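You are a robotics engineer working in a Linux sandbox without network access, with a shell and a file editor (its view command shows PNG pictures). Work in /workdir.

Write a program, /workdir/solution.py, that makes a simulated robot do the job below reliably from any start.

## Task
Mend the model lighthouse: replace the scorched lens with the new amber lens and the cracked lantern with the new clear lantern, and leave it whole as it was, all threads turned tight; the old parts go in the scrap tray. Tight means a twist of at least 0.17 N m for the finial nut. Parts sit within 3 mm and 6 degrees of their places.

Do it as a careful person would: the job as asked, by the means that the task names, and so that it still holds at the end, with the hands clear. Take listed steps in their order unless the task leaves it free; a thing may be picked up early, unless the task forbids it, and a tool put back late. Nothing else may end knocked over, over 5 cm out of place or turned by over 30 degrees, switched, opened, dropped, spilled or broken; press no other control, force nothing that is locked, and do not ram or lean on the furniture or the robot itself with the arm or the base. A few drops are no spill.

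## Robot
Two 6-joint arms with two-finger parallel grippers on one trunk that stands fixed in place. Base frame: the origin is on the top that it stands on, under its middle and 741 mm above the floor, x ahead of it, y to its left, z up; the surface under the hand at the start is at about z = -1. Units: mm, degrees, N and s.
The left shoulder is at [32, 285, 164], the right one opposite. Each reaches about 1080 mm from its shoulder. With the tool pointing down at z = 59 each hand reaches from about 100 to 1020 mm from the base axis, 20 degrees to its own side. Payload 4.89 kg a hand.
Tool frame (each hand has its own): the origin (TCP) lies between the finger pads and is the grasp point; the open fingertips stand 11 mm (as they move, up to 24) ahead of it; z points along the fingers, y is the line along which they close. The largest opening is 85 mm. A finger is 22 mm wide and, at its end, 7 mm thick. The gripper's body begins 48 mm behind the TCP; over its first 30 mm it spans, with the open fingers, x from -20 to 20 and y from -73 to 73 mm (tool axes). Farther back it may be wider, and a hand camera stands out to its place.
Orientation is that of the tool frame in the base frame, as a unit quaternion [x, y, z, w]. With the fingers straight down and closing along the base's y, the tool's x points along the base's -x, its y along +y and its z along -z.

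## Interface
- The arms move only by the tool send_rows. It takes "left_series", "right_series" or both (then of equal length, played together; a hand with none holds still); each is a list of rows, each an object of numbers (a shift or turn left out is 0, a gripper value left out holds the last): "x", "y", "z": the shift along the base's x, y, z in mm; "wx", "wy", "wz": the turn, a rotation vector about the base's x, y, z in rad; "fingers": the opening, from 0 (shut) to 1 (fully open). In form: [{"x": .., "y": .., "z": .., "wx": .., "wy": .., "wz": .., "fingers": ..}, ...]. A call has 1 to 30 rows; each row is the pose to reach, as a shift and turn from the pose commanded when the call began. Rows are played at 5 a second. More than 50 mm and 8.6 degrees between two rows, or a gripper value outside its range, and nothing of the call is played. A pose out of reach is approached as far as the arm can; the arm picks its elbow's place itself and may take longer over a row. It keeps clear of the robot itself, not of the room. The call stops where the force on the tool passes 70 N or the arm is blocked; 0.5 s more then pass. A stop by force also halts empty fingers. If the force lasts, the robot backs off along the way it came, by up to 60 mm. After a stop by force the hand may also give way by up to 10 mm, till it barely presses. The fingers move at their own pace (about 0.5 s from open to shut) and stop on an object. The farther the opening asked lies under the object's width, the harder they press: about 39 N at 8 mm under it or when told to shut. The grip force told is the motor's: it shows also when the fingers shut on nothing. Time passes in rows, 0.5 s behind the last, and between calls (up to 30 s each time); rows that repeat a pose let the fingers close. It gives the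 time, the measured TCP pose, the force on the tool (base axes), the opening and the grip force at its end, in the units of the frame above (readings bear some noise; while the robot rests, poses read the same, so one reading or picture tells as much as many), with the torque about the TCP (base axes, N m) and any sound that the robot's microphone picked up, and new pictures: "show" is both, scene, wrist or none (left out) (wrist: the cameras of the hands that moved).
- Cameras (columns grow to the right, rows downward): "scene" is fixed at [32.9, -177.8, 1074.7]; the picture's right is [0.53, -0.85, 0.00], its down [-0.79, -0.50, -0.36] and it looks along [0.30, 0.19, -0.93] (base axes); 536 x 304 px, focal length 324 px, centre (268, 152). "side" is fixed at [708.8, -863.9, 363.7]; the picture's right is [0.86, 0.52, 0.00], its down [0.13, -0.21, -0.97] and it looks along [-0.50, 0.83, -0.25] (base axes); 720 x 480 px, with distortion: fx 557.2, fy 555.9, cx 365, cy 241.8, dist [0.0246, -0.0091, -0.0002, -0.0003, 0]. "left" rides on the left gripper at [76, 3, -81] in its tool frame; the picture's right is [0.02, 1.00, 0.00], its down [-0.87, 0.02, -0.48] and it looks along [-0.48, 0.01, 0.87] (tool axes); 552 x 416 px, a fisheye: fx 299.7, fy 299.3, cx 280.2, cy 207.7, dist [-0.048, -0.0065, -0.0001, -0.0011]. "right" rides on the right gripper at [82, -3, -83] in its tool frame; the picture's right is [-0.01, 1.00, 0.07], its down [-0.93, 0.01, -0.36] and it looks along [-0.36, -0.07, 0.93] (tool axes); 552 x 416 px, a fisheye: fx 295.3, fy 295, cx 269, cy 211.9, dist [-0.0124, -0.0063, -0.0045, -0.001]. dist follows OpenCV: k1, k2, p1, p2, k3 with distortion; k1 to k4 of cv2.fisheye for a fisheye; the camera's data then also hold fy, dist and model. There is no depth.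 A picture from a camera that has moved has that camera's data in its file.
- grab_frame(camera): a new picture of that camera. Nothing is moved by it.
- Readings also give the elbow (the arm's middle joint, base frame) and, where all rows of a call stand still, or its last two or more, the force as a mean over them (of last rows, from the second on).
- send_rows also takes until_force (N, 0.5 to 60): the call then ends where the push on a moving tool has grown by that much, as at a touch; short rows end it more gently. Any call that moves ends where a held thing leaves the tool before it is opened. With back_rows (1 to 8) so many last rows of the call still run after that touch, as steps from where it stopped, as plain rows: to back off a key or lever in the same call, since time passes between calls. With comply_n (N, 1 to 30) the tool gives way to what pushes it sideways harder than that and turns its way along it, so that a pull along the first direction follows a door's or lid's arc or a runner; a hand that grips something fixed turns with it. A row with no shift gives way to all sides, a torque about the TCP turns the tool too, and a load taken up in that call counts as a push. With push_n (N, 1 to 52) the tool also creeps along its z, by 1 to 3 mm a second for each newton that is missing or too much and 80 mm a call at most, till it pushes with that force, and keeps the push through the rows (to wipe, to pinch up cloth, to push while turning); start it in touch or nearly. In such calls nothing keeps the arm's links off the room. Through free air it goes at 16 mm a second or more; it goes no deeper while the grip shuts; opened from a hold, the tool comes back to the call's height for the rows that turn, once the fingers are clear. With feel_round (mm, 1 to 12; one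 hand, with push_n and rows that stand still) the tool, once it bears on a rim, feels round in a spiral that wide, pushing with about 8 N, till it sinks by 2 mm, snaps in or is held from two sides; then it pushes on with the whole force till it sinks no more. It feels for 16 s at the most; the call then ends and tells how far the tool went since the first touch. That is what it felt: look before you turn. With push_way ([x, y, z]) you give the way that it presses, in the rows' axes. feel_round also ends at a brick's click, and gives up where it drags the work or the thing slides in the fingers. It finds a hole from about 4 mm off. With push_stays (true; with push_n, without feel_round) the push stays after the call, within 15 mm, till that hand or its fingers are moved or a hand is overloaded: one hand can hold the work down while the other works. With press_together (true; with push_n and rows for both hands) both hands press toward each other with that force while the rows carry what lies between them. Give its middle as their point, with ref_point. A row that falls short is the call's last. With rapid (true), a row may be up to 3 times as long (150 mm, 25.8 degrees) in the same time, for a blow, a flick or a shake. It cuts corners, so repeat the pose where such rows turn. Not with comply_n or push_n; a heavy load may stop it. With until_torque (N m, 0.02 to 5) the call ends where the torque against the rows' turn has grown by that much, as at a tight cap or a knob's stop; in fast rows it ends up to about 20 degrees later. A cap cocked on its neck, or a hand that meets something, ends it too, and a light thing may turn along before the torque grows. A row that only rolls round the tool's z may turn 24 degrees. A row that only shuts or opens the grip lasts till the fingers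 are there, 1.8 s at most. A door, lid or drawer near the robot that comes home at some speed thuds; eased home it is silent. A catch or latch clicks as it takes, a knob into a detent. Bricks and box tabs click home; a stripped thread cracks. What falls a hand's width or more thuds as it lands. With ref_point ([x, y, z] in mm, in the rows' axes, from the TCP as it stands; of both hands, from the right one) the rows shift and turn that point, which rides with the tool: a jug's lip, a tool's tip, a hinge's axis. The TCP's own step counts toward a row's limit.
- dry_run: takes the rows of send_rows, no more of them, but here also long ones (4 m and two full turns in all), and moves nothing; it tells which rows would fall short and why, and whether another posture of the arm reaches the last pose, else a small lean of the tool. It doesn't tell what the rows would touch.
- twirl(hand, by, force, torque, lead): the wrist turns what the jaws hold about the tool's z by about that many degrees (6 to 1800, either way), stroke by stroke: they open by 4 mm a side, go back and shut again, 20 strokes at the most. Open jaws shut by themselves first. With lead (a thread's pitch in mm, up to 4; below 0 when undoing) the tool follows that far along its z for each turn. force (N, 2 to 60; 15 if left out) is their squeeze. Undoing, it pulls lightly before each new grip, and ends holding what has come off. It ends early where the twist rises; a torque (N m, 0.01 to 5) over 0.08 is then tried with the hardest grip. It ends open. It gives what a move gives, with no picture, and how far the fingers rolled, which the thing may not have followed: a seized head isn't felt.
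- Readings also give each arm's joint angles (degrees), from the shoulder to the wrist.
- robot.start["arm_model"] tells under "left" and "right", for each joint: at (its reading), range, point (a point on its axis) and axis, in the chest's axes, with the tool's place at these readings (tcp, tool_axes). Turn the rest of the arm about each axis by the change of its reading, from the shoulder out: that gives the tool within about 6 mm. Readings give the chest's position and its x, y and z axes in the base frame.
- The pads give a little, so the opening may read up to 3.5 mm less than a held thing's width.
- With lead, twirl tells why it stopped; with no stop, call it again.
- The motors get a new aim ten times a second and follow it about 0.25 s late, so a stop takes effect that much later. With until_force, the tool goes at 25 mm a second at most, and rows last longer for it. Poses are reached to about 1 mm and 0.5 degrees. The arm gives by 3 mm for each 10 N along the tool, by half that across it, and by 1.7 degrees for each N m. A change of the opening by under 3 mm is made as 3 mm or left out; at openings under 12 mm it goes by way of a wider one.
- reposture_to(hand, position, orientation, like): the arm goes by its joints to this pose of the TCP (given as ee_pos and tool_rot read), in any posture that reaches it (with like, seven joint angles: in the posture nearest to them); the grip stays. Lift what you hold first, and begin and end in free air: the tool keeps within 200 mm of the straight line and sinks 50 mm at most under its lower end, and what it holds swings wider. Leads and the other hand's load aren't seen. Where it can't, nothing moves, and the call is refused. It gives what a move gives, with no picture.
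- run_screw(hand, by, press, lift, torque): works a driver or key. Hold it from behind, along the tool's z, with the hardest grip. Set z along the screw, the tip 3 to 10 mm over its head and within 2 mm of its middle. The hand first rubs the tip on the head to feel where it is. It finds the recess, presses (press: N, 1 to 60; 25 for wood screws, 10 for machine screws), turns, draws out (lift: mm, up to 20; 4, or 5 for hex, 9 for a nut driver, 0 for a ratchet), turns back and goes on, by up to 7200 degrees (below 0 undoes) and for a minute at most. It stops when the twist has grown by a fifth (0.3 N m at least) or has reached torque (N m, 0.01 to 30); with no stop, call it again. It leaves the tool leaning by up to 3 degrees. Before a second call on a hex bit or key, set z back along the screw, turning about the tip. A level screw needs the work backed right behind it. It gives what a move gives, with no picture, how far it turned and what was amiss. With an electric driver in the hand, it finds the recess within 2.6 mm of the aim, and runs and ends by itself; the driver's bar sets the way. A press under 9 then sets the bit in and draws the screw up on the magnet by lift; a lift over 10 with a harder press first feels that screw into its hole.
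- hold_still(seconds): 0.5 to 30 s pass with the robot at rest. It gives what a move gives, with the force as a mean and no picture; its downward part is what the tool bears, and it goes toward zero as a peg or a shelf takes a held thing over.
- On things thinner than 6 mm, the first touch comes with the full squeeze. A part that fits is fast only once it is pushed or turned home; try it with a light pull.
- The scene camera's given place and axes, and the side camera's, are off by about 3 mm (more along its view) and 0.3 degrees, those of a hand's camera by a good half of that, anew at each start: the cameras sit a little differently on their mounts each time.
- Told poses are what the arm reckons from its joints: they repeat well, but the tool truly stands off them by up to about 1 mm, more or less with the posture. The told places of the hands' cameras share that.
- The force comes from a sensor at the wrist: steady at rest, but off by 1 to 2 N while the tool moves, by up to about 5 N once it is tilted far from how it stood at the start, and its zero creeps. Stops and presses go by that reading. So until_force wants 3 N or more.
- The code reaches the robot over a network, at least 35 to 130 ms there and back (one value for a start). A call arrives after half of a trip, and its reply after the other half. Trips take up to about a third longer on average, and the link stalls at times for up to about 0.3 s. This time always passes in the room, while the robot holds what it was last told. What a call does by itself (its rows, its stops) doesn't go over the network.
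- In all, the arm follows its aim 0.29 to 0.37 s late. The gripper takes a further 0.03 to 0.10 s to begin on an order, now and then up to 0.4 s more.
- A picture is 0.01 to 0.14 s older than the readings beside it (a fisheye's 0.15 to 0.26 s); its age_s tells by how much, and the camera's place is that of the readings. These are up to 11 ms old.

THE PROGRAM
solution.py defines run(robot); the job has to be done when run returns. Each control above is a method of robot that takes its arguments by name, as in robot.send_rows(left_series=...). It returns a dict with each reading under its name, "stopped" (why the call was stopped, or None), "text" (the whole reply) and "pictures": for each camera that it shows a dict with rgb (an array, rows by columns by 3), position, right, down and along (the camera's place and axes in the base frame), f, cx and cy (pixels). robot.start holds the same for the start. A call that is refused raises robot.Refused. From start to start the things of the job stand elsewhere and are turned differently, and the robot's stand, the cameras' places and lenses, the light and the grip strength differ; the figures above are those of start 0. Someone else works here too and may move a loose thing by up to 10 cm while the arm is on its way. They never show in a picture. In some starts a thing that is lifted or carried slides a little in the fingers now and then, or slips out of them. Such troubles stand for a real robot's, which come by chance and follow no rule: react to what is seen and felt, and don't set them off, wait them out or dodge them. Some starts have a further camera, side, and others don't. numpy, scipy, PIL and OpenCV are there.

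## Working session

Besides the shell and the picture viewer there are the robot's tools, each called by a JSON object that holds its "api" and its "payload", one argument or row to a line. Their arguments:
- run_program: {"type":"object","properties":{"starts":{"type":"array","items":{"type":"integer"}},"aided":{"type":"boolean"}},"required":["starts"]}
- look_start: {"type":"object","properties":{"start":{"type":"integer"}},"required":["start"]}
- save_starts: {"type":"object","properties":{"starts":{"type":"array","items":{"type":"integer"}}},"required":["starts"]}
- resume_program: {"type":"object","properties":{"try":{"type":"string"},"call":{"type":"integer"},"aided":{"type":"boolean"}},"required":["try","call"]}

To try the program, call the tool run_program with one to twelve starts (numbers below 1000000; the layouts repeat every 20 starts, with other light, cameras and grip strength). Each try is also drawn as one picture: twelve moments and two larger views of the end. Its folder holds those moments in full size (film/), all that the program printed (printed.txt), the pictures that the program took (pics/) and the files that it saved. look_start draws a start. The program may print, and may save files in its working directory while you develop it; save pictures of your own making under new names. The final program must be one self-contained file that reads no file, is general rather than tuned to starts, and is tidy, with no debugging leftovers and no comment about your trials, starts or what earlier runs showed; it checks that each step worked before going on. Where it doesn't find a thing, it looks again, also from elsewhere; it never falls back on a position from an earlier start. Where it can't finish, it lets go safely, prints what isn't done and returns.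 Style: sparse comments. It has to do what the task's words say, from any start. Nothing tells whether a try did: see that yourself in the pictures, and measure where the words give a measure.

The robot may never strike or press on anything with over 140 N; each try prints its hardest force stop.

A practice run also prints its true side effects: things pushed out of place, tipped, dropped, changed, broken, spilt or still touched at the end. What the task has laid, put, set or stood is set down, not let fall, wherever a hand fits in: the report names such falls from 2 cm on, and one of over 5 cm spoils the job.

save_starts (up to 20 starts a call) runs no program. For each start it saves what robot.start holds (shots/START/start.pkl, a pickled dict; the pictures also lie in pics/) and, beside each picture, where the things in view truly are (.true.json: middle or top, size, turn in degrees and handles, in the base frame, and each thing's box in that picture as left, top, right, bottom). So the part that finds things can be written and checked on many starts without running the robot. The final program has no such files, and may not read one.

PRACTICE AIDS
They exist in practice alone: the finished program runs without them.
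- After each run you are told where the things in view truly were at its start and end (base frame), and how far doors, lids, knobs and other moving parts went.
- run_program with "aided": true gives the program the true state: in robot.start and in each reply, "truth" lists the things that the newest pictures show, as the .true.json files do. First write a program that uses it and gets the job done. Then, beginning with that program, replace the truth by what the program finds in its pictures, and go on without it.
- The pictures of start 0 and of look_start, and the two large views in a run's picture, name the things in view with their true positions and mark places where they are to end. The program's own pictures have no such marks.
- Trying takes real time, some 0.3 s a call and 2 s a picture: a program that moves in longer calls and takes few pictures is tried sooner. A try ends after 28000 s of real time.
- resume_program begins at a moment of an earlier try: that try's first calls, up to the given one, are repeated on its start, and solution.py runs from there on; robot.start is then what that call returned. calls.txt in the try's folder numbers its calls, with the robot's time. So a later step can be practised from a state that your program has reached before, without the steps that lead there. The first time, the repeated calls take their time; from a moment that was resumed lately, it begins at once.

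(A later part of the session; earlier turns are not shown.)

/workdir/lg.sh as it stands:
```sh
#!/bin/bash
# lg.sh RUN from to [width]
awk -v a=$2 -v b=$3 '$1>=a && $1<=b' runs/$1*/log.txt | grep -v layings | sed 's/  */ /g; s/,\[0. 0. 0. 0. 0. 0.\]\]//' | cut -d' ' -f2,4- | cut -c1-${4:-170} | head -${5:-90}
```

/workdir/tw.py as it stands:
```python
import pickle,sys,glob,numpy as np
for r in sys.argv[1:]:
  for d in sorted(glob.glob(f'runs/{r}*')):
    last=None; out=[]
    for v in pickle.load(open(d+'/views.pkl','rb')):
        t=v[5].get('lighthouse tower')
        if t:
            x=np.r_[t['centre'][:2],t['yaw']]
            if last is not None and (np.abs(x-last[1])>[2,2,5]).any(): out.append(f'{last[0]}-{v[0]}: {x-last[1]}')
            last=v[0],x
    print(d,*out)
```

```bash
cd /workdir && cat src/f_bench.py src/c_shapes.py; cat harness.py x_on.py x_drops.py
```

```text
@dataclass(eq=False)
class Part:
    """seat: its foot over the gallery's; grip and waist: the fingertips and its widest place over its foot;
    rests: the tilts at which it lies or can be let go."""

    name: str
    shape: Shape
    cue: object
    seat: float
    grip: float
    waist: float
    rests: tuple
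    body: Body = None

    @property
    def reversible(self):
        return max(self.rests) == 90


class Bench:
    """What is known of the things on the table."""

    GALLERY_HEIGHT, RAIL, ROCK_RADIUS, TRAY_FLOOR, SCRAP_RIM, SPARES_RIM = 93, 14, 64, 4, 25, 11

    def __init__(self):
        self.nut = Part("finial nut", NUT, yellow, 60.8, 4.5, 10.6, (0, 44, 90, 141, 180))
        self.roof = Part("roof", ROOF, red, 40.3, 2.2, 4.2, (0, 59, 86, 180))
        self.old_lantern = Part("cracked lantern", OLD_LANTERN, warm, 3, 17, 18.5, (0, 90))
        self.old_lens = Part("scorched lens", LENS, brown, 10.3, 5, 12.8, (0, 90))
        self.lantern = Part("clear lantern", LANTERN, wiry, 3, 17, 18.5, (0, 90))
        self.lens = Part("amber lens", LENS, yellow, 10.3, 5, 12.8, (0, 90))
        self.parts = [self.nut, self.roof, self.old_lantern, self.old_lens, self.lantern, self.lens]
        self.stack = [self.old_lens, self.old_lantern, self.roof, self.nut]
        self.gallery = self.scrap = self.spares = self.clutter = None
        self.bad_spots = []

    def is_scrap(self, part):
        return part in (self.old_lantern, self.old_lens)

    def width(self, part):
        return 2 * part.shape.radius * self.gallery.scale

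    @property
    def table(self):
        return self.gallery.point(-self.GALLERY_HEIGHT)[2]

    def tower_shape(self):
        shape = GALLERY
        for part in self.stack:
            shape = shape.carrying(part.shape, part.seat)
        return shape

    @property
    def tower(self):
        return replace(self.gallery, shape=self.tower_shape())

    @tower.setter
    def tower(self, body):
        self.gallery = replace(body, shape=GALLERY)

    def seated(self, part):
        return Body(part.shape, self.gallery.point(part.seat), self.gallery.scale)

    def loose(self, but=None):
        return [p.body for p in self.parts if p.body and p is not but and p not in self.stack]

    def lose(self, part):
        self.stack.remove(part)
        part.body = None

    def trays(self):
        return [(t, rim) for t, rim in ((self.scrap, self.SCRAP_RIM), (self.spares, self.SPARES_RIM)) if t]

    def floor(self, point):
        in_tray = any(tray.margin(point) > 0 for tray, _ in self.trays())
        return at_height(point, self.table + self.TRAY_FLOOR * in_tray)

    def aloft(self, point):
        """Whether a loose part at this point lies on the tower."""
        return apart(point, self.gallery.foot) < GALLERY.radius - 4

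    def vacant(self, point, part):
        """Whether the other parts leave room for this one at a point; a lantern may stand round a small one."""
        others = [body for body in self.loose(part) if body.shape.radius > part.shape.radius - 6]
        return all(apart(point, body.middle) > body.shape.radius for body in others)

    def chart(self, views):
        """Finds the lighthouse, the trays and all else that stands about; tells whether that worked."""
        shape = self.tower_shape()
        found = [slide(Body(shape, at_height(p, 86), 0.98), views, 22) for p, _ in spots(views, red, 27, 135, 5)]
        tower = max(found, key=lambda body: body.match, default=None)
        if tower is None or tower.match < 0.3:
            return False
        self.tower = fit(tower, views, (3, 3, 6, 0, 0, 2))[0]
        self.scrap = find_tray(views, grey, self.table + self.SCRAP_RIM)
        self.spares = find_tray(views, teal, self.table + self.SPARES_RIM)
        taken = blend(views, bare, self.table)[0] < 0.55
        taken &= apart(CELLS, tower.foot) > self.ROCK_RADIUS + 25
        for tray, _ in self.trays():
            taken &= tray.margin(CELLS) < -28
        taken &= ndimage.uniform_filter(taken.astype(float), 5) > 0.25
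        self.clutter = ndimage.distance_transform_edt(~np.pad(taken[1:-1, 1:-1], 1, constant_values=True)) * CELL
        return self.scrap is not None

    def poses(self, part, place):
        """The ways in which a part can lie at a place, tilt by tilt."""
        for tilt in range(0, 91, 18) if self.aloft(place) else part.rests:
            headings = np.arange(18 if tilt % 180 else 1) * (10 if part.reversible and tilt == 90 else 20)
            yield [Body(part.shape, place, self.gallery.scale, leaning(h, tilt)).resting_on(place) for h in headings]

    def fit_flat(self, body, views):
        return fit(body, views, (3, 3, 1, *((6, 2) if 1 < body.tilt < 179 else (0, 0)), 0.3))[0]

    def refit(self, body, views):
        """Fits a part as it lies on a flat floor or, if that is clearly better, as it leans on something."""
        flat = self.fit_flat(body, views)
        if flat.match > 0.6:
            return flat
        propped = fit(flat, views, (4, 4, 6, 15, 15, 0), reaches=(8, 6, 4, 3, 2, 1.5, 1.5))[0]
        return propped if propped.match > flat.match + 0.15 and propped.bottom > self.table - 4 else flat

    def likeliest(self, part, place, views):
        """The pose of a part near a place that explains the most of some close views."""
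        def evidence(body):
            return body.match * sum(len(body.outline(view)[0]) for view in views) ** 0.35

        found, reach = [], 28 if self.aloft(place) else part.shape.radius + 6
        for poses in self.poses(part, place):
            slid = sorted((slide(pose, [view], reach) for pose in poses for view in views), key=lambda b: -b.match)
            found += sorted((self.fit_flat(body, views) for body in slid[:8]), key=evidence)[-3:]
        if best(found).match < 0.6:
            found = [self.refit(body, views) for body in found]
        return max(found, key=evidence)

    def sightings(self, part, view):
        """Where a part seems to lie in a view from afar."""
        found = []
        for place, _ in spots([view], part.cue, part.shape.radius, self.table + part.shape.height / 2, 40):
            if self.from_clutter(place[None])[0] > 20 and self.vacant(place, part) and self.in_sight(place, view):
                found.append(best(slide(pose, [view], 16) for pose in sum(self.poses(part, self.floor(place)), [])))
        return [body for body in found if body.match > 0.2]

    def in_sight(self, place, view):
        ray = np.linspace(place, view.camera()[0], 60)
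        return not self.aloft(ray[ray[:, 2] < self.table + 170]).any()

    def from_clutter(self, points):
        cells = np.moveaxis((points - CELLS[0, 0])[..., :2] / CELL, -1, 0)
        return ndimage.map_coordinates(self.clutter, cells, order=1)

    def room(self, points, but=None):
        """How far points are, on the level, from the known things that reach up to them."""
        posts = [(self.gallery.foot, self.ROCK_RADIUS, self.table + 25), (self.gallery.foot, 38, self.table + 185)]
        posts += [(b.middle, b.shape.radius + 1, b.middle[2] + b.shape.radius) for b in self.loose(but)]
        gaps = [(apart(points, centre) - radius, top) for centre, radius, top in posts]
        gaps += [(np.abs(tray.margin(points)) - 6, self.table + rim) for tray, rim in self.trays()]
        return np.min([np.maximum(gap, 3 * (points[..., 2] - top)) for gap, top in gaps], axis=0)

    def crowding(self, pose, but=None):
        """How badly an open hand at this pose is hemmed in."""
        points = pose.outline
        gap = self.room(points, but).min()
        return max(0, 14 - gap, 14 - 3 * gap) + np.clip(40 - self.from_clutter(points), 0, None).mean() / 2

    def near_clutter(self, pose):
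        points = pose.outline
        return self.clutter_gap(points[points[:, 2] < self.table + 280]) < 10

    def clutter_gap(self, points):
        """How far points keep from unknown things; beside its own trunk the robot looks out for itself."""
        return self.from_clutter(points)[points[:, 0] > 200].min(initial=999)

    def clears(self, wrist):
        """Whether an arm's wrist keeps off the table and all that stands on it."""
        heights = wrist[:, 2] - self.table
        gap = min(self.room(wrist - 50 * UP).min(), self.clutter_gap(wrist[heights < 200]))
        return heights.min() > 72 and gap > 60

    def in_the_way(self, grip, wrist):
        """How much stands near the wrist and the camera of a hand that leans in toward the tower."""
        camera = grip.tcp + grip.rotation.apply([[105, 0, -75]])
        return max(0, 80 - self.clutter_gap(wrist)) + 4 * max(0, 30 - self.room(camera)[0])

    def free_spots(self, arms, near, but=None):
        """Clear places on the table that both arms reach, the best first."""
        cells = CELLS.reshape(-1, 3) + self.table * UP
        open_table = self.from_clutter(cells)
        merit = np.minimum(np.minimum(self.room(cells, but), open_table - 40), 70) + 0.1 * open_table
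        merit -= 0.12 * apart(cells, near) + 2 * np.clip(190 - cells[:, 0], 0, None)
        for centre, radius in [(arm.base, 300) for arm in arms] + [(spot, 70) for spot in self.bad_spots]:
            merit -= 500 * (apart(cells, centre) < radius)
        for _ in range(6):
            spot = cells[merit.argmax()]
            yield spot
            merit -= 500 * (apart(cells, spot) < 50)

    def scrap_spots(self, part, arm):
        """Places in the scrap tray that an arm reaches, the best first."""
        places = np.array([self.floor(self.scrap.spot(a, b)) for a in range(-48, 49, 8) for b in range(-28, 29, 7)])
        room = self.room(places, part) - part.shape.radius
        merit = np.minimum(room, 24) + 0.05 * apart(places, self.scrap.centre) + 0.02 * places[:, 0]
        merit -= sum(50 * (apart(places, spot) < 35) for spot in self.bad_spots)
        usable = (apart(places, arm.base) > Arm.NEAREST) & (room > 9)
        return places[usable][np.argsort(-merit[usable])][:8]

    def spot_scrap_tray(self, views):
        """Finds the scrap tray again; what lies in it has gone along."""
        old, new = self.scrap, find_tray(views, grey, self.table + self.SCRAP_RIM, self.scrap.centre)
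        if new and apart(new.centre, old.centre) > 15:
            for part in self.parts:
                if part.body and old.margin(part.body.middle) > 0:
                    spin = turn(UP, wrapped(new.heading - old.heading, 180))
                    part.body = part.body.moved(-old.centre).moved(new.centre, spin)
        self.scrap = new or old
        return new is not None


def tube(inner, outer, low, high):
    return [(inner, low), (outer, low), (outer, high), (inner, high)]


ROOF = Shape([[(3.1, 0), (27.4, 0), (27.4, 8.4), (7.0, 20.5), (3.1, 20.5)]], smooth=[(7.0, 20.5)])
NUT = Shape([[(0, 12), (3, 12), (3, 0), (6.8, 0), (6.8, 3.3), (12.55, 5.8), (12.55, 15.4), (5, 20), (1.95, 24.5),
              (0, 24.5)]], smooth=[(3, 12), (5, 20)])
LENS = Shape([[(3.05, 0), (10.9, 0), (12.3, 9), (12.3, 16.6), (10.9, 25.6), (3.05, 25.6)]],
             smooth=[(12.3, 9), (12.3, 16.6)])
OLD_LANTERN = Shape([tube(20.4, 23.55, 0, 37)])
LANTERN = Shape([tube(20.4, 23.55, 0, 2.8), tube(20.4, 23.55, 34.2, 37)])
GALLERY = Shape([[(0, 0), (35.6, 0), (35.6, 3), (19.7, 3), (19.7, 8.5), (18.8, 10.3), (2.7, 10.3), (2.7, 72),
                  (1.95, 73.3), (0, 73.3)]], rings=[(34.1, 13.1)], smooth=[(2.7, 72)])




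# ---- development harness ----
import pickle, time, traceback, functools, inspect
np.set_printoptions(precision=2, suppress=True, linewidth=200)
NAMES={'finial nut':'finial nut','roof':'lantern roof','cracked lantern':'cracked lantern','scorched lens':'scorched lens','clear lantern':'clear lantern','amber lens':'amber lens'}
class H: log=[]; depth=0; n=0; clock=0; T={}; job=None; views=[]; notes=[]; states=[]
def say(*a): H.log.append(f'{H.n:4d} {H.clock:6.1f} '+'  '*H.depth+' '.join(str(x) for x in a))
def note(*a): say('!!',*a); H.notes.append(f'[{H.n}] '+' '.join(str(x) for x in a))
def short(x):
    if isinstance(x,Body): return f'B({x.foot} s{x.scale:.3f} t{x.tilt:.1f} m{x.match:.2f})'
    if isinstance(x,Part): return x.name
    if isinstance(x,Pose): return f'P({x.tcp} y{x.yaw:.0f} p{x.pitch:.0f} w{x.width:.0f} c{x.cost:.0f})'
    if isinstance(x,dict) or isinstance(x,list) and len(x)>13: return '.'
    if isinstance(x,View): return f'V{x.id}'
    if isinstance(x,Tray): return f'Tray({x.centre[:2]},{x.heading})'
    if isinstance(x,(list,tuple)): return '['+','.join(short(y) for y in x[:12])+']'
    if isinstance(x,float): return f'{x:.2f}'
    if isinstance(x,np.ndarray): return str(x) if x.size<8 else f'arr{x.shape}'
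    if callable(x) or inspect.isgenerator(x) or isinstance(x,Rotation): return '.'
    return str(x)
class Spy:
    def __init__(s,r): s.r=r; s.start=r.start; s.Refused=r.Refused
    def __getattr__(s,k):
        def call(**kw):
            r=getattr(s.r,k)(**kw); H.n+=1; H.clock=r.get('clock',H.clock)
            for t in r.get('truth') or []:
                if isinstance(t,dict) and 'centre' in t: H.T[t['name']]=dict(t,n=H.n)
            if k=='send_rows':
                h='left' if 'left_series' in kw else 'right'
                extra={q:v for q,v in r.items() if not q.startswith(('left_','right_','chest','stopped')) and 'joints allow' not in q and q not in('text','clock','pictures','truth','arm_model')}
                say('>',h[0],len(kw[h+'_series']),{q:v for q,v in kw.items() if 'series' not in q} or '',r[h+'_ee_pos'],'j7',r[h+'_joint angles'][6],'F',r[h+'_ft_force'],'Tz',r[h+'_torque'][2],'w',r[h+'_width'],'g',r[h+'_grip_force'],str(r['stopped'] or '')[:70],str(extra or '')[:150])
            if r.get('heard'): note(r['heard'])
            if k=='dry_run' and 'would fall short' in r['text']: say('dry',r['text'][:130].replace('\n',' '))
            return r
        return call
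def tru(name):
    t=H.T.get(name); return f"{name}@{t['n']} {t['centre']} z{t['foot_top_z']} yaw{t['yaw']} tilt{t['tilt']}" if t else ''
def trace(owner,name,quiet=False):
    f=owner[name] if isinstance(owner,dict) else getattr(owner,name)
    @functools.wraps(f)
    def g(*a,**k):
        args=a if isinstance(owner,dict) else a[1:]
        if not quiet: say(name,*[short(x) for x in args],k or '')
        H.depth+=1
        try: r=f(*a,**k)
        except Trouble as e:
            if not getattr(e,'told',0): e.told=1; note('TROUBLE in',name,':',e)
            raise
        finally: H.depth-=1
        if quiet: say(name,short(args[1]) if len(args)>1 else '','->',short(r))
        elif r is not None: say('<-',name,short(r))
        j=H.job
        if name in('note_load','check_load') and j.held:
            say('   load',short(j.load),'mid',j.load.middle,'in hand',j.in_hand.foot,tru(NAMES[j.held.name]))
            if name=='check_load' and (np.linalg.norm(j.in_hand.foot-H.ref.foot)>2.5): note('slid',j.held.name,j.in_hand.foot-H.ref.foot,'tilt %.1f m%.2f'%(180-j.in_hand.tilt,j.in_hand.match))
            H.ref=j.in_hand
< truncated lines 290-291 >
...2f'%((j.load.foot[2]-j.bench.gallery.foot[2])/j.bench.gallery.scale,j.load.foot[2]-j.bench.table)); H.touch=getattr(H,'touch',0)+1
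        return r
    if isinstance(owner,dict): owner[name]=g
    else: setattr(owner,name,g)
for cls in Job.__mro__[:-1]:
  for n,f in list(vars(cls).items()):
    if inspect.isfunction(f) and not n.startswith('_') and not inspect.isgeneratorfunction(f) and n not in('look','grip_point','holding','upright_at','tcp_to_lay','aimed','layings','nut_grip_point','gripped_nut','laying_pose','grasps','ranked','gets_to','stroke_left','reaches_scrap','steps','attempt'): trace(cls,n)
for n in('fit','slide','find_tray','coloured'): trace(globals(),n,True)
def mute(n):
    f=getattr(Bench,n)
    def g(s,*a):
        k=len(H.log); r=f(s,*a); del H.log[k:]; say(n,short(list(a)),'->',short(r),tru(NAMES[a[0].name])); return r
    setattr(Bench,n,g)
mute('likeliest'); mute('sightings')
_fh=fit_height
def fit_height(*a):
    k=len(H.log); r=_fh(*a); del H.log[k:]; say('fit_height',short(r)); return r
_cl=Job.check_load
def cl(s):
    k=len(H.log); _cl(s)
    if len(H.log)>k+20: del H.log[k+3:-9]
Job.check_load=cl
def carry_on(robot,run_name,call,lost=None,steps=1):
    job=Job(robot); S=[s for s in pickle.load(open(f'/workdir/runs/{run_name}/states.pkl','rb')) if s[0]<=call]; restore(job,S[-1][3])
    V=[v for v in pickle.load(open(f'/workdir/runs/{run_name}/views.pkl','rb')) if v[0]<=call]
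    for v in V:
        job.arm=job.arms[v[1]=='left']; job.arm.mount,job.arm.ground=v[3],v[4]; job.arm.calibrated=bool(v[3].any())
    todo=job.steps()[len(S)-1:][:steps]; part=todo[0][2]
    if part in job.bench.stack: job.bench.stack.remove(part)
    part.body=None if lost is None else Body(part.shape,job.bench.floor(np.array([*lost,0.])),job.bench.gallery.scale)
    for name,*step in todo: note(name,'->',job.attempt(*step,tries=3))
    note(tru(NAMES[part.name]))
_fingers=Arm.fingers
def fingers(s,o):
    z,w=s.tcp[2],s.opening; r=_fingers(s,o)
    if o>w+5 and s.tcp[2]<z-1.5: note('cling %.1f'%(z-s.tcp[2]))
    return r
Arm.fingers=fingers
trace(Arm,'touch_down')
_look=Arm.look
def look(s,*a,**k):
    v=_look(s,*a,**k); v.id=H.n; H.views.append((H.n,s.name,(v.hand[0],v.hand[1].as_quat(),*v.hand[2:]),v.mount,v.ground,{k:t for k,t in H.T.items() if t['n']==H.n})); return v
Arm.look=look
_rod=Job.put_on_rod
def rod(s,*a):
    H.touch=0; n=s.held.name
    try: return _rod(s,*a)
    finally:
        if H.touch>2: note('pecks',n,H.touch-1)
Job.put_on_rod=rod
_wrench=Job.wrench
def wrench(s,rise,way,*a):
    r=_wrench(s,rise,way,*a); note('+-'[way<0]+'H'*s.steadying,'g%.0f'%s.arm.squeeze,*['%.0f'%(100*t) for t in r]); return r
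Job.wrench=wrench
_clings=Job.clings
def clings(s,*a):
    r=_clings(s,*a)
    if r: note('clings',a[1])
    return r
Job.clings=clings
_attempt=Job.attempt
def attempt(s,step,*a,**k):
    H.states.append((H.n,step.__name__,a and a[0].name,snap(s))); return _attempt(s,step,*a,**k)
Job.attempt=attempt
def flat(b): return b and (b.foot,b.scale,b.rotation.as_quat(),b.match)
def unflat(shape,f): return f and Body(shape,f[0],f[1],Rotation.from_quat(f[2]),f[3])
def snap(j):
    b=j.bench
    return dict(arm=j.arms.index(j.arm),arms=[(a.mount,a.ground,a.calibrated) for a in j.arms],gallery=flat(b.gallery),parts=[flat(p.body) for p in b.parts],
                stack=[b.parts.index(p) for p in b.stack],trays=[t and (t.centre,t.heading) for t in (b.scrap,b.spares)],clutter=None if b.clutter is None else np.packbits(b.clutter>0))
def restore(j,d):
    b=j.bench; j.arm=j.arms[d['arm']]
    for a,x in zip(j.arms,d['arms']): a.mount,a.ground,a.calibrated=x
    b.gallery=unflat(GALLERY,d['gallery']); b.stack=[b.parts[k] for k in d['stack']]
    for p,f in zip(b.parts,d['parts']): p.body=unflat(p.shape,f)
    b.scrap,b.spares=[t and Tray(*t) for t in d['trays']]
    b.clutter=ndimage.distance_transform_edt(np.unpackbits(d['clutter'])[:CELLS[...,0].size].reshape(CELLS.shape[:2]))*CELL
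_init=Job.__init__
def init(s,r): H.job=s; _init(s,r)
Job.__init__=init
_run=run
def run(robot):
    t0=time.process_time()
    try: _run(Spy(robot))
    except Exception: note(traceback.format_exc()[-500:])
    finally:
        open('log.txt','w').write('\n'.join(H.log)+'\n'); pickle.dump(H.views,open('views.pkl','wb')); pickle.dump(H.states,open('states.pkl','wb'))
        print('\n'.join(H.notes[:25])); print('cpu %.0f'%(time.process_time()-t0))

CASES={'049_start71':(271,None),'049_start73':(263,None),'049_start61':(377,None),'049_start72':(281,None),'044_start55':(135,(395,69)),'044_start40':(274,(288,-319))}
def _run(robot):
    for r,(call,lost) in CASES.items():
        v=[v for v in pickle.load(open(f'/workdir/runs/{r}/views.pkl','rb')) if v[0]==call][0]
        if np.linalg.norm(v[2][0]-robot.start[v[1]+'_ee_pos'])<3: return carry_on(robot,r,call,lost)
_lk=Bench.likeliest
def lk(s,part,*a):
    r=_lk(s,part,*a); t=H.T.get(NAMES[part.name])
    if t: note(' lies',t['centre'],t['tilt'],'seen t%.0f m%.2f'%(r.tilt,r.match))
    return r
Bench.likeliest=lk

import random
class D: todo=None; count=0; last=None; rng=None; quiet=0; name=None
_send=Arm.send
def send(s,poses,opening=None,**stops):
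    j=H.job
    if D.rng is None:
        D.rng=random.Random(str(s.robot.start['right_ee_pos'])+str(s.robot.start['pictures']['right']['f'])+SALT)
        D.todo={k:D.rng.randint(1,5) for k in D.rng.sample(CHOICE,NDROPS)}
    key=len(H.states)-1
    if j.held and key in D.todo and len(poses)>1 and opening is None:
        D.todo[key]-=1
        if D.todo[key]==0:
            del D.todo[key]; k=D.rng.randint(1,len(poses)-1)
            rows=s.rows(poses[:k+3])
            for r in rows[s.name+'_series'][k:]: r['fingers']=(s.opening+10)/85
            s.reading=s.robot.send_rows(**rows); note('DROP',j.held.name.split()[-1],'z%.0f'%s.tcp[2]); D.name=j.held.name
            _send(s,[(s.tcp,s.rotation)],j.held_width-4.5); D.quiet=1
            return True
    return _send(s,poses,opening,**stops)
Arm.send=send
_note=note
def note(*a):
    if a[0]=='TROUBLE in' and D.quiet: D.quiet=0; return say(*a)
    if 'thud' in str(a[0]) or a[0] in('-','pecks','+','+H'): return say(*a)
    _note(*a)
_lk=Bench.likeliest
def lk(s,part,*a):
    r=_lk(s,part,*a); t=H.T.get(NAMES[part.name])
    if D.name==part.name and t: H.notes[-1]+=' -> %d,%d,%d t%d'%(*t['centre'],t['tilt']); D.name=None
    return r
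Bench.likeliest=lk
SALT='c'; NDROPS=8; CHOICE=[1,2,3,4,5,6,7,8]
```

```bash
cd /workdir && ./lg.sh 056_start76 120 175 190 110
```

```text
120 > r 1 [343.5, -37.1, 180.6] j7 -167.9 F [-0.3, 0.3, 0.3] Tz -0.02 w 37.2 g 0.1 
120 clings B([343.3 -37.4 151. ] s0.973 t0.0 m0.00) 0 
122 fit_height B([343.32 -37.45 149.1 ] s0.973 t0.0 m0.89)
122 fit_height B([340.75 -31.96 154.37] s0.973 t0.0 m0.18)
122 fit_height B([345.84 -42.83 150.13] s0.973 t0.0 m0.16)
122 <- clings False
123 > r 15 [343.7, -37.7, 179.5] j7 168.2 F [0.0, -0.3, 0.3] Tz 0.01 w 37.2 g 0.1 
125 > r 1 [343.0, -37.1, 179.5] j7 167.8 F [0.0, 0.6, 0.8] Tz 0.0 w 37.2 g 0.0 
126 > r 1 [343.9, -37.8, 179.3] j7 167.7 F [-0.2, 0.8, 0.6] Tz -0.01 w 37.2 g 0.1 
126 shut_on finial nut 24.43 
127 > r 1 [343.8, -37.6, 179.5] j7 167.7 F [-1.4, 1.0, 1.3] Tz 0.0 w 24.8 g 67.9 
127 <- grip_nut [0.60,-0.01]
127 spin -1 -0.01 
128 > r 19 {'push_n': 10, 'until_torque': 0.07} [343.9, -37.2, 180.3] j7 -167.9 F [-2.6, -0.9, 10.3] Tz -0.02 w 24.8 g 67.8 
128 <- spin [0.93,False]
128 comes_free 0.60 
129 > r 2 [343.9, -37.3, 180.4] j7 -168.0 F [-0.4, 0.5, 0.4] Tz -0.01 w 24.8 g 67.8 
130 > r 1 [343.9, -37.3, 180.9] j7 -168.0 F [-0.4, 0.3, -0.1] Tz 0.0 w 24.8 g 67.4 
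131 > r 1 [343.9, -37.3, 182.7] j7 -168.0 F [-0.8, -0.3, -0.5] Tz 0.0 w 24.8 g 67.7 
132 > r 1 [344.1, -37.2, 183.4] j7 -168.0 F [-0.9, 0.0, -0.9] Tz -0.01 w 24.8 g 68.1 
133 > r 1 [343.9, -37.3, 183.9] j7 -168.0 F [-0.4, -0.1, -0.9] Tz -0.02 w 24.8 g 68.3 
133 <- comes_free True
135 fit_height B([343.91 -37.31 153.9 ] s0.973 t0.0 m0.85)
135 lift_off finial nut B([343.91 -37.31 153.9 ] s0.973 t0.0 m0.85) 
135 note_load finial nut B([343.91 -37.31 153.9 ] s0.973 t0.0 m0.85) 
136 fit [V136] -> [B([343.96 -37.46 153.9 ] s0.973 t0.0 m0.84)
136 load B([343.96 -37.46 153.9 ] s0.973 t0.0 m0.84) mid [343.96 -37.46 165.82] in hand [-0.03 0.23 30. ] finial nut@136 [344.0, -37.0, 166.0] z[154.0, 178.0] yaw111.0 tilt0
137 > r 3 [343.9, -37.3, 196.1] j7 -168.0 F [0.1, 0.5, 1.0] Tz -0.01 w 34.8 g 0.0 
137 !! DROP nut z196
138 > r 1 [343.9, -37.3, 196.1] j7 -168.0 F [0.0, 0.5, 0.8] Tz -0.01 w 19.6 g 0.0 
138 TROUBLE in lift_off : the finial nut did not come off the rod
138 recover 
138 withdraw 
140 > r 6 [343.7, -37.5, 250.2] j7 -168.0 F [-0.2, 1.0, 1.0] Tz -0.01 w 19.6 g 0.2 
140 park finial nut 
140 employ . 
140 take finial nut 
140 unscrew 
140 reach_for_nut 
140 see_nut 
140 find_tower 60 {'opening': np.float64(40.43303918400507)}
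140 travel [343.6 -37.25 215.96] 190.13 {'opening': np.float64(40.43303918400507)}
141 > r 2 [344.2, -37.3, 215.9] j7 -153.3 F [0.2, 0.7, 0.6] Tz 0.0 w 40.8 g 0.1 
143 spot_tower [V143] 14 
143 slide [V143] -> B([344.11 -37.71 84.61] s0.973 t0.0 m0.58)
143 fit [V143] -> [B([344.45 -37.6 84.62] s0.973 t0.0 m0.65)
143 <- spot_tower True
143 <- find_tower V143
143 tower B([344.45 -37.6 84.62] s0.973 t0.0 m0.65) table -5.9 mount [-0.26 0.63 -2.25 -0.3 -0.08 0.15] lighthouse tower@143 [344.0, -37.0, 73.0] z[-8.0, 155.0] yaw-85.0 tilt0 finial nut@143
143 fit_height B([344.45 -37.59 150.78] s0.973 t0.0 m0.85)
143 <- see_nut [V143,6.97]
143 lower_round finial nut [344.45 -37.6 179.38] 
144 > r 10 {'until_force': 5} [344.1, -37.3, 179.2] j7 -153.4 F [-0.5, 0.6, 0.6] Tz 0.0 w 40.8 g 0.1 
146 spot_tower [V143,V146] 3 
146 slide [V146] -> B([344.63 -37.42 84.62] s0.973 t0.0 m0.58)
146 fit [V143,V146] -> [B([344.33 -37.43 84.66] s0.973 t0.0 m0.63)
146 <- spot_tower True
146 <- reach_for_nut 6.97
146 loosen 6.97 
146 wrench 6.97 -1 . 
146 grip_nut 6.97 -1 
147 > r 14 [343.6, -36.9, 178.9] j7 168.6 F [-0.2, 1.1, 1.0] Tz -0.01 w 40.8 g 0.0 
149 > r 1 [344.3, -37.5, 179.8] j7 168.0 F [-0.6, 0.9, 1.0] Tz -0.01 w 40.8 g 0.1 
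149 shut_on finial nut 24.43 
150 > r 1 [344.1, -37.2, 180.0] j7 168.1 F [-2.0, 1.9, 1.4] Tz 0.01 w 24.8 g 67.4 
150 <- grip_nut [1.00,-0.01]
151 > r 3 [344.2, -37.2, 180.0] j7 168.1 F [-8.0, -0.7, 23.7] Tz 0.0 w 24.8 g 67.8 
152 > r 1 [344.1, -37.2, 179.9] j7 168.1 F [-7.1, -3.9, 31.1] Tz 0.01 w 24.8 g 67.5 
153 > r 1 [345.0, -37.5, 179.8] j7 164.3 F [-6.5, -2.4, 30.5] Tz -0.63 w 24.8 g 67.5 
154 > r 1 [346.3, -36.4, 179.9] j7 159.5 F [0.8, 0.5, 27.6] Tz -0.84 w 24.8 g 68.3 
155 > r 1 [346.6, -36.1, 179.9] j7 154.8 F [-0.8, 0.0, 28.1] Tz -0.88 w 24.8 g 68.0 
156 > r 1 [345.9, -36.2, 179.9] j7 149.8 F [-1.2, 1.8, 27.6] Tz -0.8 w 24.8 g 67.8 
157 > r 1 [346.5, -36.6, 179.8] j7 144.6 F [-1.6, -0.7, 29.1] Tz -0.8 w 24.8 g 68.3 
158 > r 1 [346.6, -36.2, 179.8] j7 139.5 F [-1.8, 0.1, 28.5] Tz -0.82 w 24.8 g 68.6 
159 > r 1 [345.8, -36.0, 179.8] j7 134.8 F [-2.8, 0.8, 28.8] Tz -0.83 w 24.8 g 67.8 
160 > r 1 [346.1, -36.1, 179.7] j7 129.9 F [-3.0, 0.9, 28.6] Tz -0.76 w 24.8 g 67.5 
161 > r 1 [346.5, -36.0, 179.7] j7 124.7 F [0.8, -0.8, 28.2] Tz -0.78 w 24.8 g 67.8 
162 > r 1 [345.9, -35.9, 179.7] j7 119.8 F [-2.8, 1.4, 28.4] Tz -0.8 w 24.8 g 68.3 
163 > r 3 [345.5, -36.1, 179.6] j7 118.8 F [0.1, 4.0, 6.3] Tz -0.24 w 24.8 g 67.3 
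164 > r 1 [345.1, -36.2, 179.7] j7 118.5 F [0.4, 4.4, 3.8] Tz -0.12 w 24.8 g 67.6 
164 <- wrench [0.59,0.80,0.84,0.76,0.76,0.78,0.79,0.72,0.74,0.76]
164 - g68 59 80 84 76 76 78 79 72 74 76
164 wrench_steadied -1 . 
164 steady_tower 
164 withdraw 
165 let_go B([345.1 -36.2 151.1] s0.973 t0.0 m0.00) 
166 > r 1 [345.2, -36.1, 179.6] j7 118.5 F [-0.7, 0.1, 0.1] Tz -0.01 w 36.4 g 0.1 
166 clings B([345.1 -36.2 151.1] s0.973 t0.0 m0.00) 0 
168 fit_height B([345.13 -36.21 151.1 ] s0.973 t0.0 m0.81)
168 fit_height B([339.17 -37.1 156.64] s0.973 t0.0 m0.19)
168 fit_height B([351.03 -35.3 154.21] s0.973 t0.0 m0.12)
168 <- clings False
169 > r 8 [344.0, -37.6, 248.2] j7 118.5 F [0.0, 0.3, 0.5] Tz -0.01 w 36.4 g 0.1 
170 > r 3 [343.8, -37.7, 329.9] j7 118.5 F [0.5, 0.3, 0.3] Tz 0.0 w 36.4 g 0.1 
171 > r 11 [380.4, -240.0, 500.1] j7 7.6 F [0.4, 0.0, 1.2] Tz 0.0 w 36.4 g 0.0 
172 > l 10 [381.1, 239.0, 499.6] j7 8.3 F [-0.3, -0.2, 0.0] Tz 0.01 w 85.2 g 0.1 
174 > l 12 [325.6, 22.3, 330.0] j7 -38.0 F [0.1, -0.2, 0.2] Tz 0.06 w 85.2 g 0.0 
175 > l 6 [325.7, 21.1, 127.9] j7 -37.9 F [0.2, -0.9, 0.0] Tz 0.07 w 85.2 g 0.1 
```

```bash
cd /workdir && ./lg.sh 056_start77 1015 1075 190 110; python3 tw.py 056_start77
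```

```text
1196.8 l 1 [363.3, -19.4, 190.4] j7 -56.4 F [1.0, -0.2, -0.5] Tz -0.06 w 25.3 g 87.3 
1196.8 21.63 
1198.8 l 11 {'until_force': 4} [362.8, -19.3, 181.3] j7 -56.3 F [-1.1, 0.6, 1.0] Tz -0.05 w 25.3 g 87.8 stopped in row 7 (left hand): the force on the tool changed by as much 
1198.8 touch_down True
1198.8 over gallery 66.35 over table 159.08
1198.8 peck 66.35
1198.8 
1198.8 5.54 1 
1198.8 B([363.12 -19.29 152.25] s1.003 t0.1 m0.94) 
1199.8 l 1 [363.7, -19.3, 181.3] j7 -56.4 F [1.3, -0.5, 0.9] Tz -0.06 w 36.7 g 0.1 
1199.8 B([363.12 -19.29 152.25] s1.003 t0.1 m0.94) 0 
1200.9 B([363.05 -19.28 152.18] s1.003 t0.1 m0.75)
1200.9 B([357.16 -18.53 152.45] s1.003 t0.1 m0.30)
1200.9 B([369.07 -20.04 151.91] s1.003 t0.1 m0.28)
1200.9 clings False
1203.7 l 10 [363.7, -19.3, 181.1] j7 168.2 F [0.8, 0.0, 0.4] Tz -0.05 w 36.7 g 0.1 
1204.8 finial nut 25.06 
1206.0 l 1 [363.2, -19.6, 181.4] j7 168.1 F [0.4, -0.6, 0.9] Tz -0.05 w 25.3 g 87.5 
1206.0 grip_nut [0.50,-0.06]
1206.0 1 -0.06 
1215.3 l 29 {'push_n': 10, 'until_torque': 0.07} [363.8, -19.6, 180.3] j7 -168.1 F [-1.3, 0.4, 6.3] Tz -0.03 w 25.3 g 88.0 
1215.3 spin [-0.93,False]
1215.3 4.61 1 
1215.3 B([363.8 -19.6 151.73] s0.998 t0.0 m0.00) 
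1216.8 l 1 [363.8, -19.6, 180.3] j7 -168.2 F [0.6, -0.5, 0.3] Tz -0.06 w 37.6 g 0.1 
1216.8 B([363.8 -19.6 151.73] s0.998 t0.0 m0.00) 0 
1217.9 B([363.78 -19.64 152.9 ] s0.998 t0.0 m0.82)
1217.9 B([366.71 -14.35 156.75] s0.998 t0.0 m0.21)
1217.9 B([360.89 -24.85 152.51] s0.998 t0.0 m0.28)
1217.9 clings False
1221.8 l 15 [363.1, -19.3, 176.3] j7 168.4 F [0.7, -0.1, 0.1] Tz -0.06 w 38.1 g 0.0 
1222.6 l 1 [363.5, -20.3, 179.9] j7 168.3 F [0.7, 0.2, 0.2] Tz -0.07 w 37.6 g 0.1 
1223.7 finial nut 25.06 
1225.0 l 1 [363.6, -20.1, 180.2] j7 168.3 F [0.4, 0.7, 1.2] Tz -0.06 w 24.9 g 87.5 
1225.0 grip_nut [0.40,-0.07]
1225.0 1 -0.07 
1234.6 l 29 {'push_n': 10, 'until_torque': 0.07} [365.7, -21.4, 180.2] j7 -168.0 F [4.9, -4.4, 10.4] Tz -0.03 w 25.3 g 87.3 
1234.6 spin [-0.93,False]
1234.6 3.67 1 
1234.6 B([365.7 -21.4 151.63] s0.998 t0.0 m0.00) 
1236.5 l 1 [366.2, -21.8, 180.0] j7 -168.0 F [0.2, 0.0, 0.8] Tz -0.07 w 38.1 g 0.8 
1236.5 B([365.7 -21.4 151.63] s0.998 t0.0 m0.00) 0 
1237.6 B([365.69 -21.42 148.36] s0.998 t0.0 m0.38)
1237.6 B([368.6 -16.15 148.57] s0.998 t0.0 m0.23)
1237.6 B([362.8 -26.65 148.63] s0.998 t0.0 m0.25)
1237.6 clings False
1238.7 l 1 [361.5, -18.5, 175.0] j7 -168.2 F [0.7, -0.5, 1.0] Tz -0.06 w 37.6 g 0.1 
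1242.3 l 15 [361.5, -17.9, 178.4] j7 168.0 F [0.6, -0.5, 0.3] Tz -0.06 w 38.1 g 0.0 
1244.3 l 1 [363.7, -19.4, 178.2] j7 167.9 F [0.4, 0.1, 0.4] Tz -0.06 w 38.1 g 0.1 
1244.3 finial nut 25.06 
1245.5 l 1 [364.5, -19.0, 178.5] j7 167.9 F [2.4, 1.9, 0.8] Tz -0.05 w 25.3 g 88.0 
1245.5 grip_nut [0.40,-0.06]
1245.5 1 -0.06 
1255.4 l 28 {'push_n': 10, 'until_torque': 0.07} [362.6, -20.4, 178.4] j7 -167.9 F [-5.5, 1.6, 10.8] Tz -0.04 w 25.3 g 87.2 
1255.4 spin [-0.93,False]
1255.4 2.74 1 
1255.4 B([362.6 -20.4 149.83] s0.998 t0.0 m0.00) 
1257.3 l 1 [362.4, -19.9, 177.5] j7 -167.9 F [0.7, 0.1, -0.3] Tz -0.07 w 36.7 g 0.0 
1257.3 B([362.6 -20.4 149.83] s0.998 t0.0 m0.00) 0 
1258.4 B([362.6 -20.41 148.1 ] s0.998 t0.0 m0.47)
1258.4 B([365.51 -15.14 148.22] s0.998 t0.0 m0.29)
1258.4 B([359.69 -25.65 147.73] s0.998 t0.0 m0.22)
1258.4 clings False
1262.2 l 15 [364.1, -19.8, 174.0] j7 168.3 F [0.6, 0.6, 0.7] Tz -0.06 w 36.7 g 0.1 
1263.1 l 1 [363.2, -20.2, 178.1] j7 168.2 F [0.6, -1.0, -0.4] Tz -0.06 w 36.7 g 0.0 
1264.2 finial nut 25.06 
1265.4 l 1 [363.4, -20.0, 178.1] j7 168.2 F [0.9, -0.1, 0.2] Tz -0.07 w 25.3 g 87.5 
1265.4 grip_nut [-0.30,-0.07]
1265.4 1 -0.07 
1272.7 l 29 {'push_n': 10, 'until_torque': 0.07} [362.8, -20.5, 177.3] j7 -167.8 F [-4.9, 0.3, 10.7] Tz -0.05 w 25.3 g 88.1 
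1272.7 spin [-0.93,False]
1272.7 1.81 1 
1272.7 B([362.8 -20.5 148.73] s0.998 t0.0 m0.00) 
1274.2 l 1 [362.8, -20.5, 177.3] j7 -167.9 F [0.1, -0.6, 0.9] Tz -0.06 w 38.1 g 0.5 
1274.2 B([362.8 -20.5 148.73] s0.998 t0.0 m0.00) 0 
1275.3 B([362.81 -20.5 147.71] s0.998 t0.0 m0.63)
1275.3 B([365.7 -15.24 148.12] s0.998 t0.0 m0.27)
1275.3 B([359.91 -25.75 147.76] s0.998 t0.0 m0.28)
1275.3 clings False
1279.1 l 15 [363.9, -20.1, 173.0] j7 167.8 F [0.6, -0.5, 0.8] Tz -0.06 w 37.6 g 0.1 
1280.0 l 1 [363.8, -20.1, 177.3] j7 167.6 F [0.0, -0.3, 0.0] Tz -0.05 w 37.6 g 0.0 
1281.1 finial nut 25.06 
1282.5 l 1 [362.9, -19.7, 177.4] j7 167.6 F [-1.8, -1.2, 0.3] Tz -0.08 w 25.3 g 87.9 
1282.5 grip_nut [-0.40,-0.07]
1282.5 1 -0.07 
1292.4 l 28 {'push_n': 10, 'until_torque': 0.07} [362.4, -19.0, 177.1] j7 -168.0 F [-5.7, 5.6, 11.5] Tz -0.04 w 25.3 g 87.7 
1292.4 spin [-0.93,False]
1292.4 0.88 1 
1292.4 B([362.4 -19. 148.53] s0.998 t0.0 m0.00) 
1294.3 l 1 [362.1, -18.5, 176.9] j7 -168.2 F [0.3, -0.2, 0.1] Tz -0.07 w 36.7 g 0.6 
1294.3 B([362.4 -19. 148.53] s0.998 t0.0 m0.00) 0 
1295.4 B([362.41 -18.97 148.34] s0.998 t0.0 m0.40)
1295.4 B([365.31 -13.75 148.5 ] s0.998 t0.0 m0.28)
1295.4 B([359.49 -24.25 147. ] s0.998 t0.0 m0.29)
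1295.4 clings False
1299.4 l 15 [363.1, -19.4, 172.6] j7 168.1 F [0.7, -0.6, 0.6] Tz -0.07 w 36.7 g 0.3 
1300.2 l 1 [364.2, -20.2, 175.8] j7 168.3 F [0.3, 0.4, -0.3] Tz -0.06 w 36.7 g 0.6 
1301.3 finial nut 25.06 
1302.6 l 1 [364.0, -20.3, 175.9] j7 168.3 F [-0.6, -0.4, 0.6] Tz -0.08 w 25.3 g 87.8 
1302.6 grip_nut [0.00,-0.07]
1302.6 1 -0.07 
1310.9 l 29 {'push_n': 10, 'until_torque': 0.07} [367.9, -20.1, 177.0] j7 -99.4 F [2.5, 2.0, -0.5] Tz -0.14 w 25.3 g 87.7 stopped in row 24 (left hand): the torque grew by the amount asked; 
1310.9 spin [-0.74,True]
1310.9 0.13 
1310.9 0.13 1 . 
1310.9 0.13 1 
1310.9 B([367.9 -20.1 148.43] s0.998 t0.0 m0.00) 
1312.0 l 1 [366.8, -20.2, 176.8] j7 -99.3 F [0.0, -0.1, 0.1] Tz -0.06 w 37.2 g 0.2 
1312.0 B([367.9 -20.1 148.43] s0.998 t0.0 m0.00) 0 
1313.1 B([367.89 -20.09 148.49] s0.998 t0.0 m0.23)
runs/056_start77 1026-1034: [ 4. -4. -7.] 1034-1043: [-3.  2. -7.] 1051-1059: [-2.  3. -5.] 1059-1067: [  9.  -5. -14.] 1067-1086: [ 0. -8. -8.]
```

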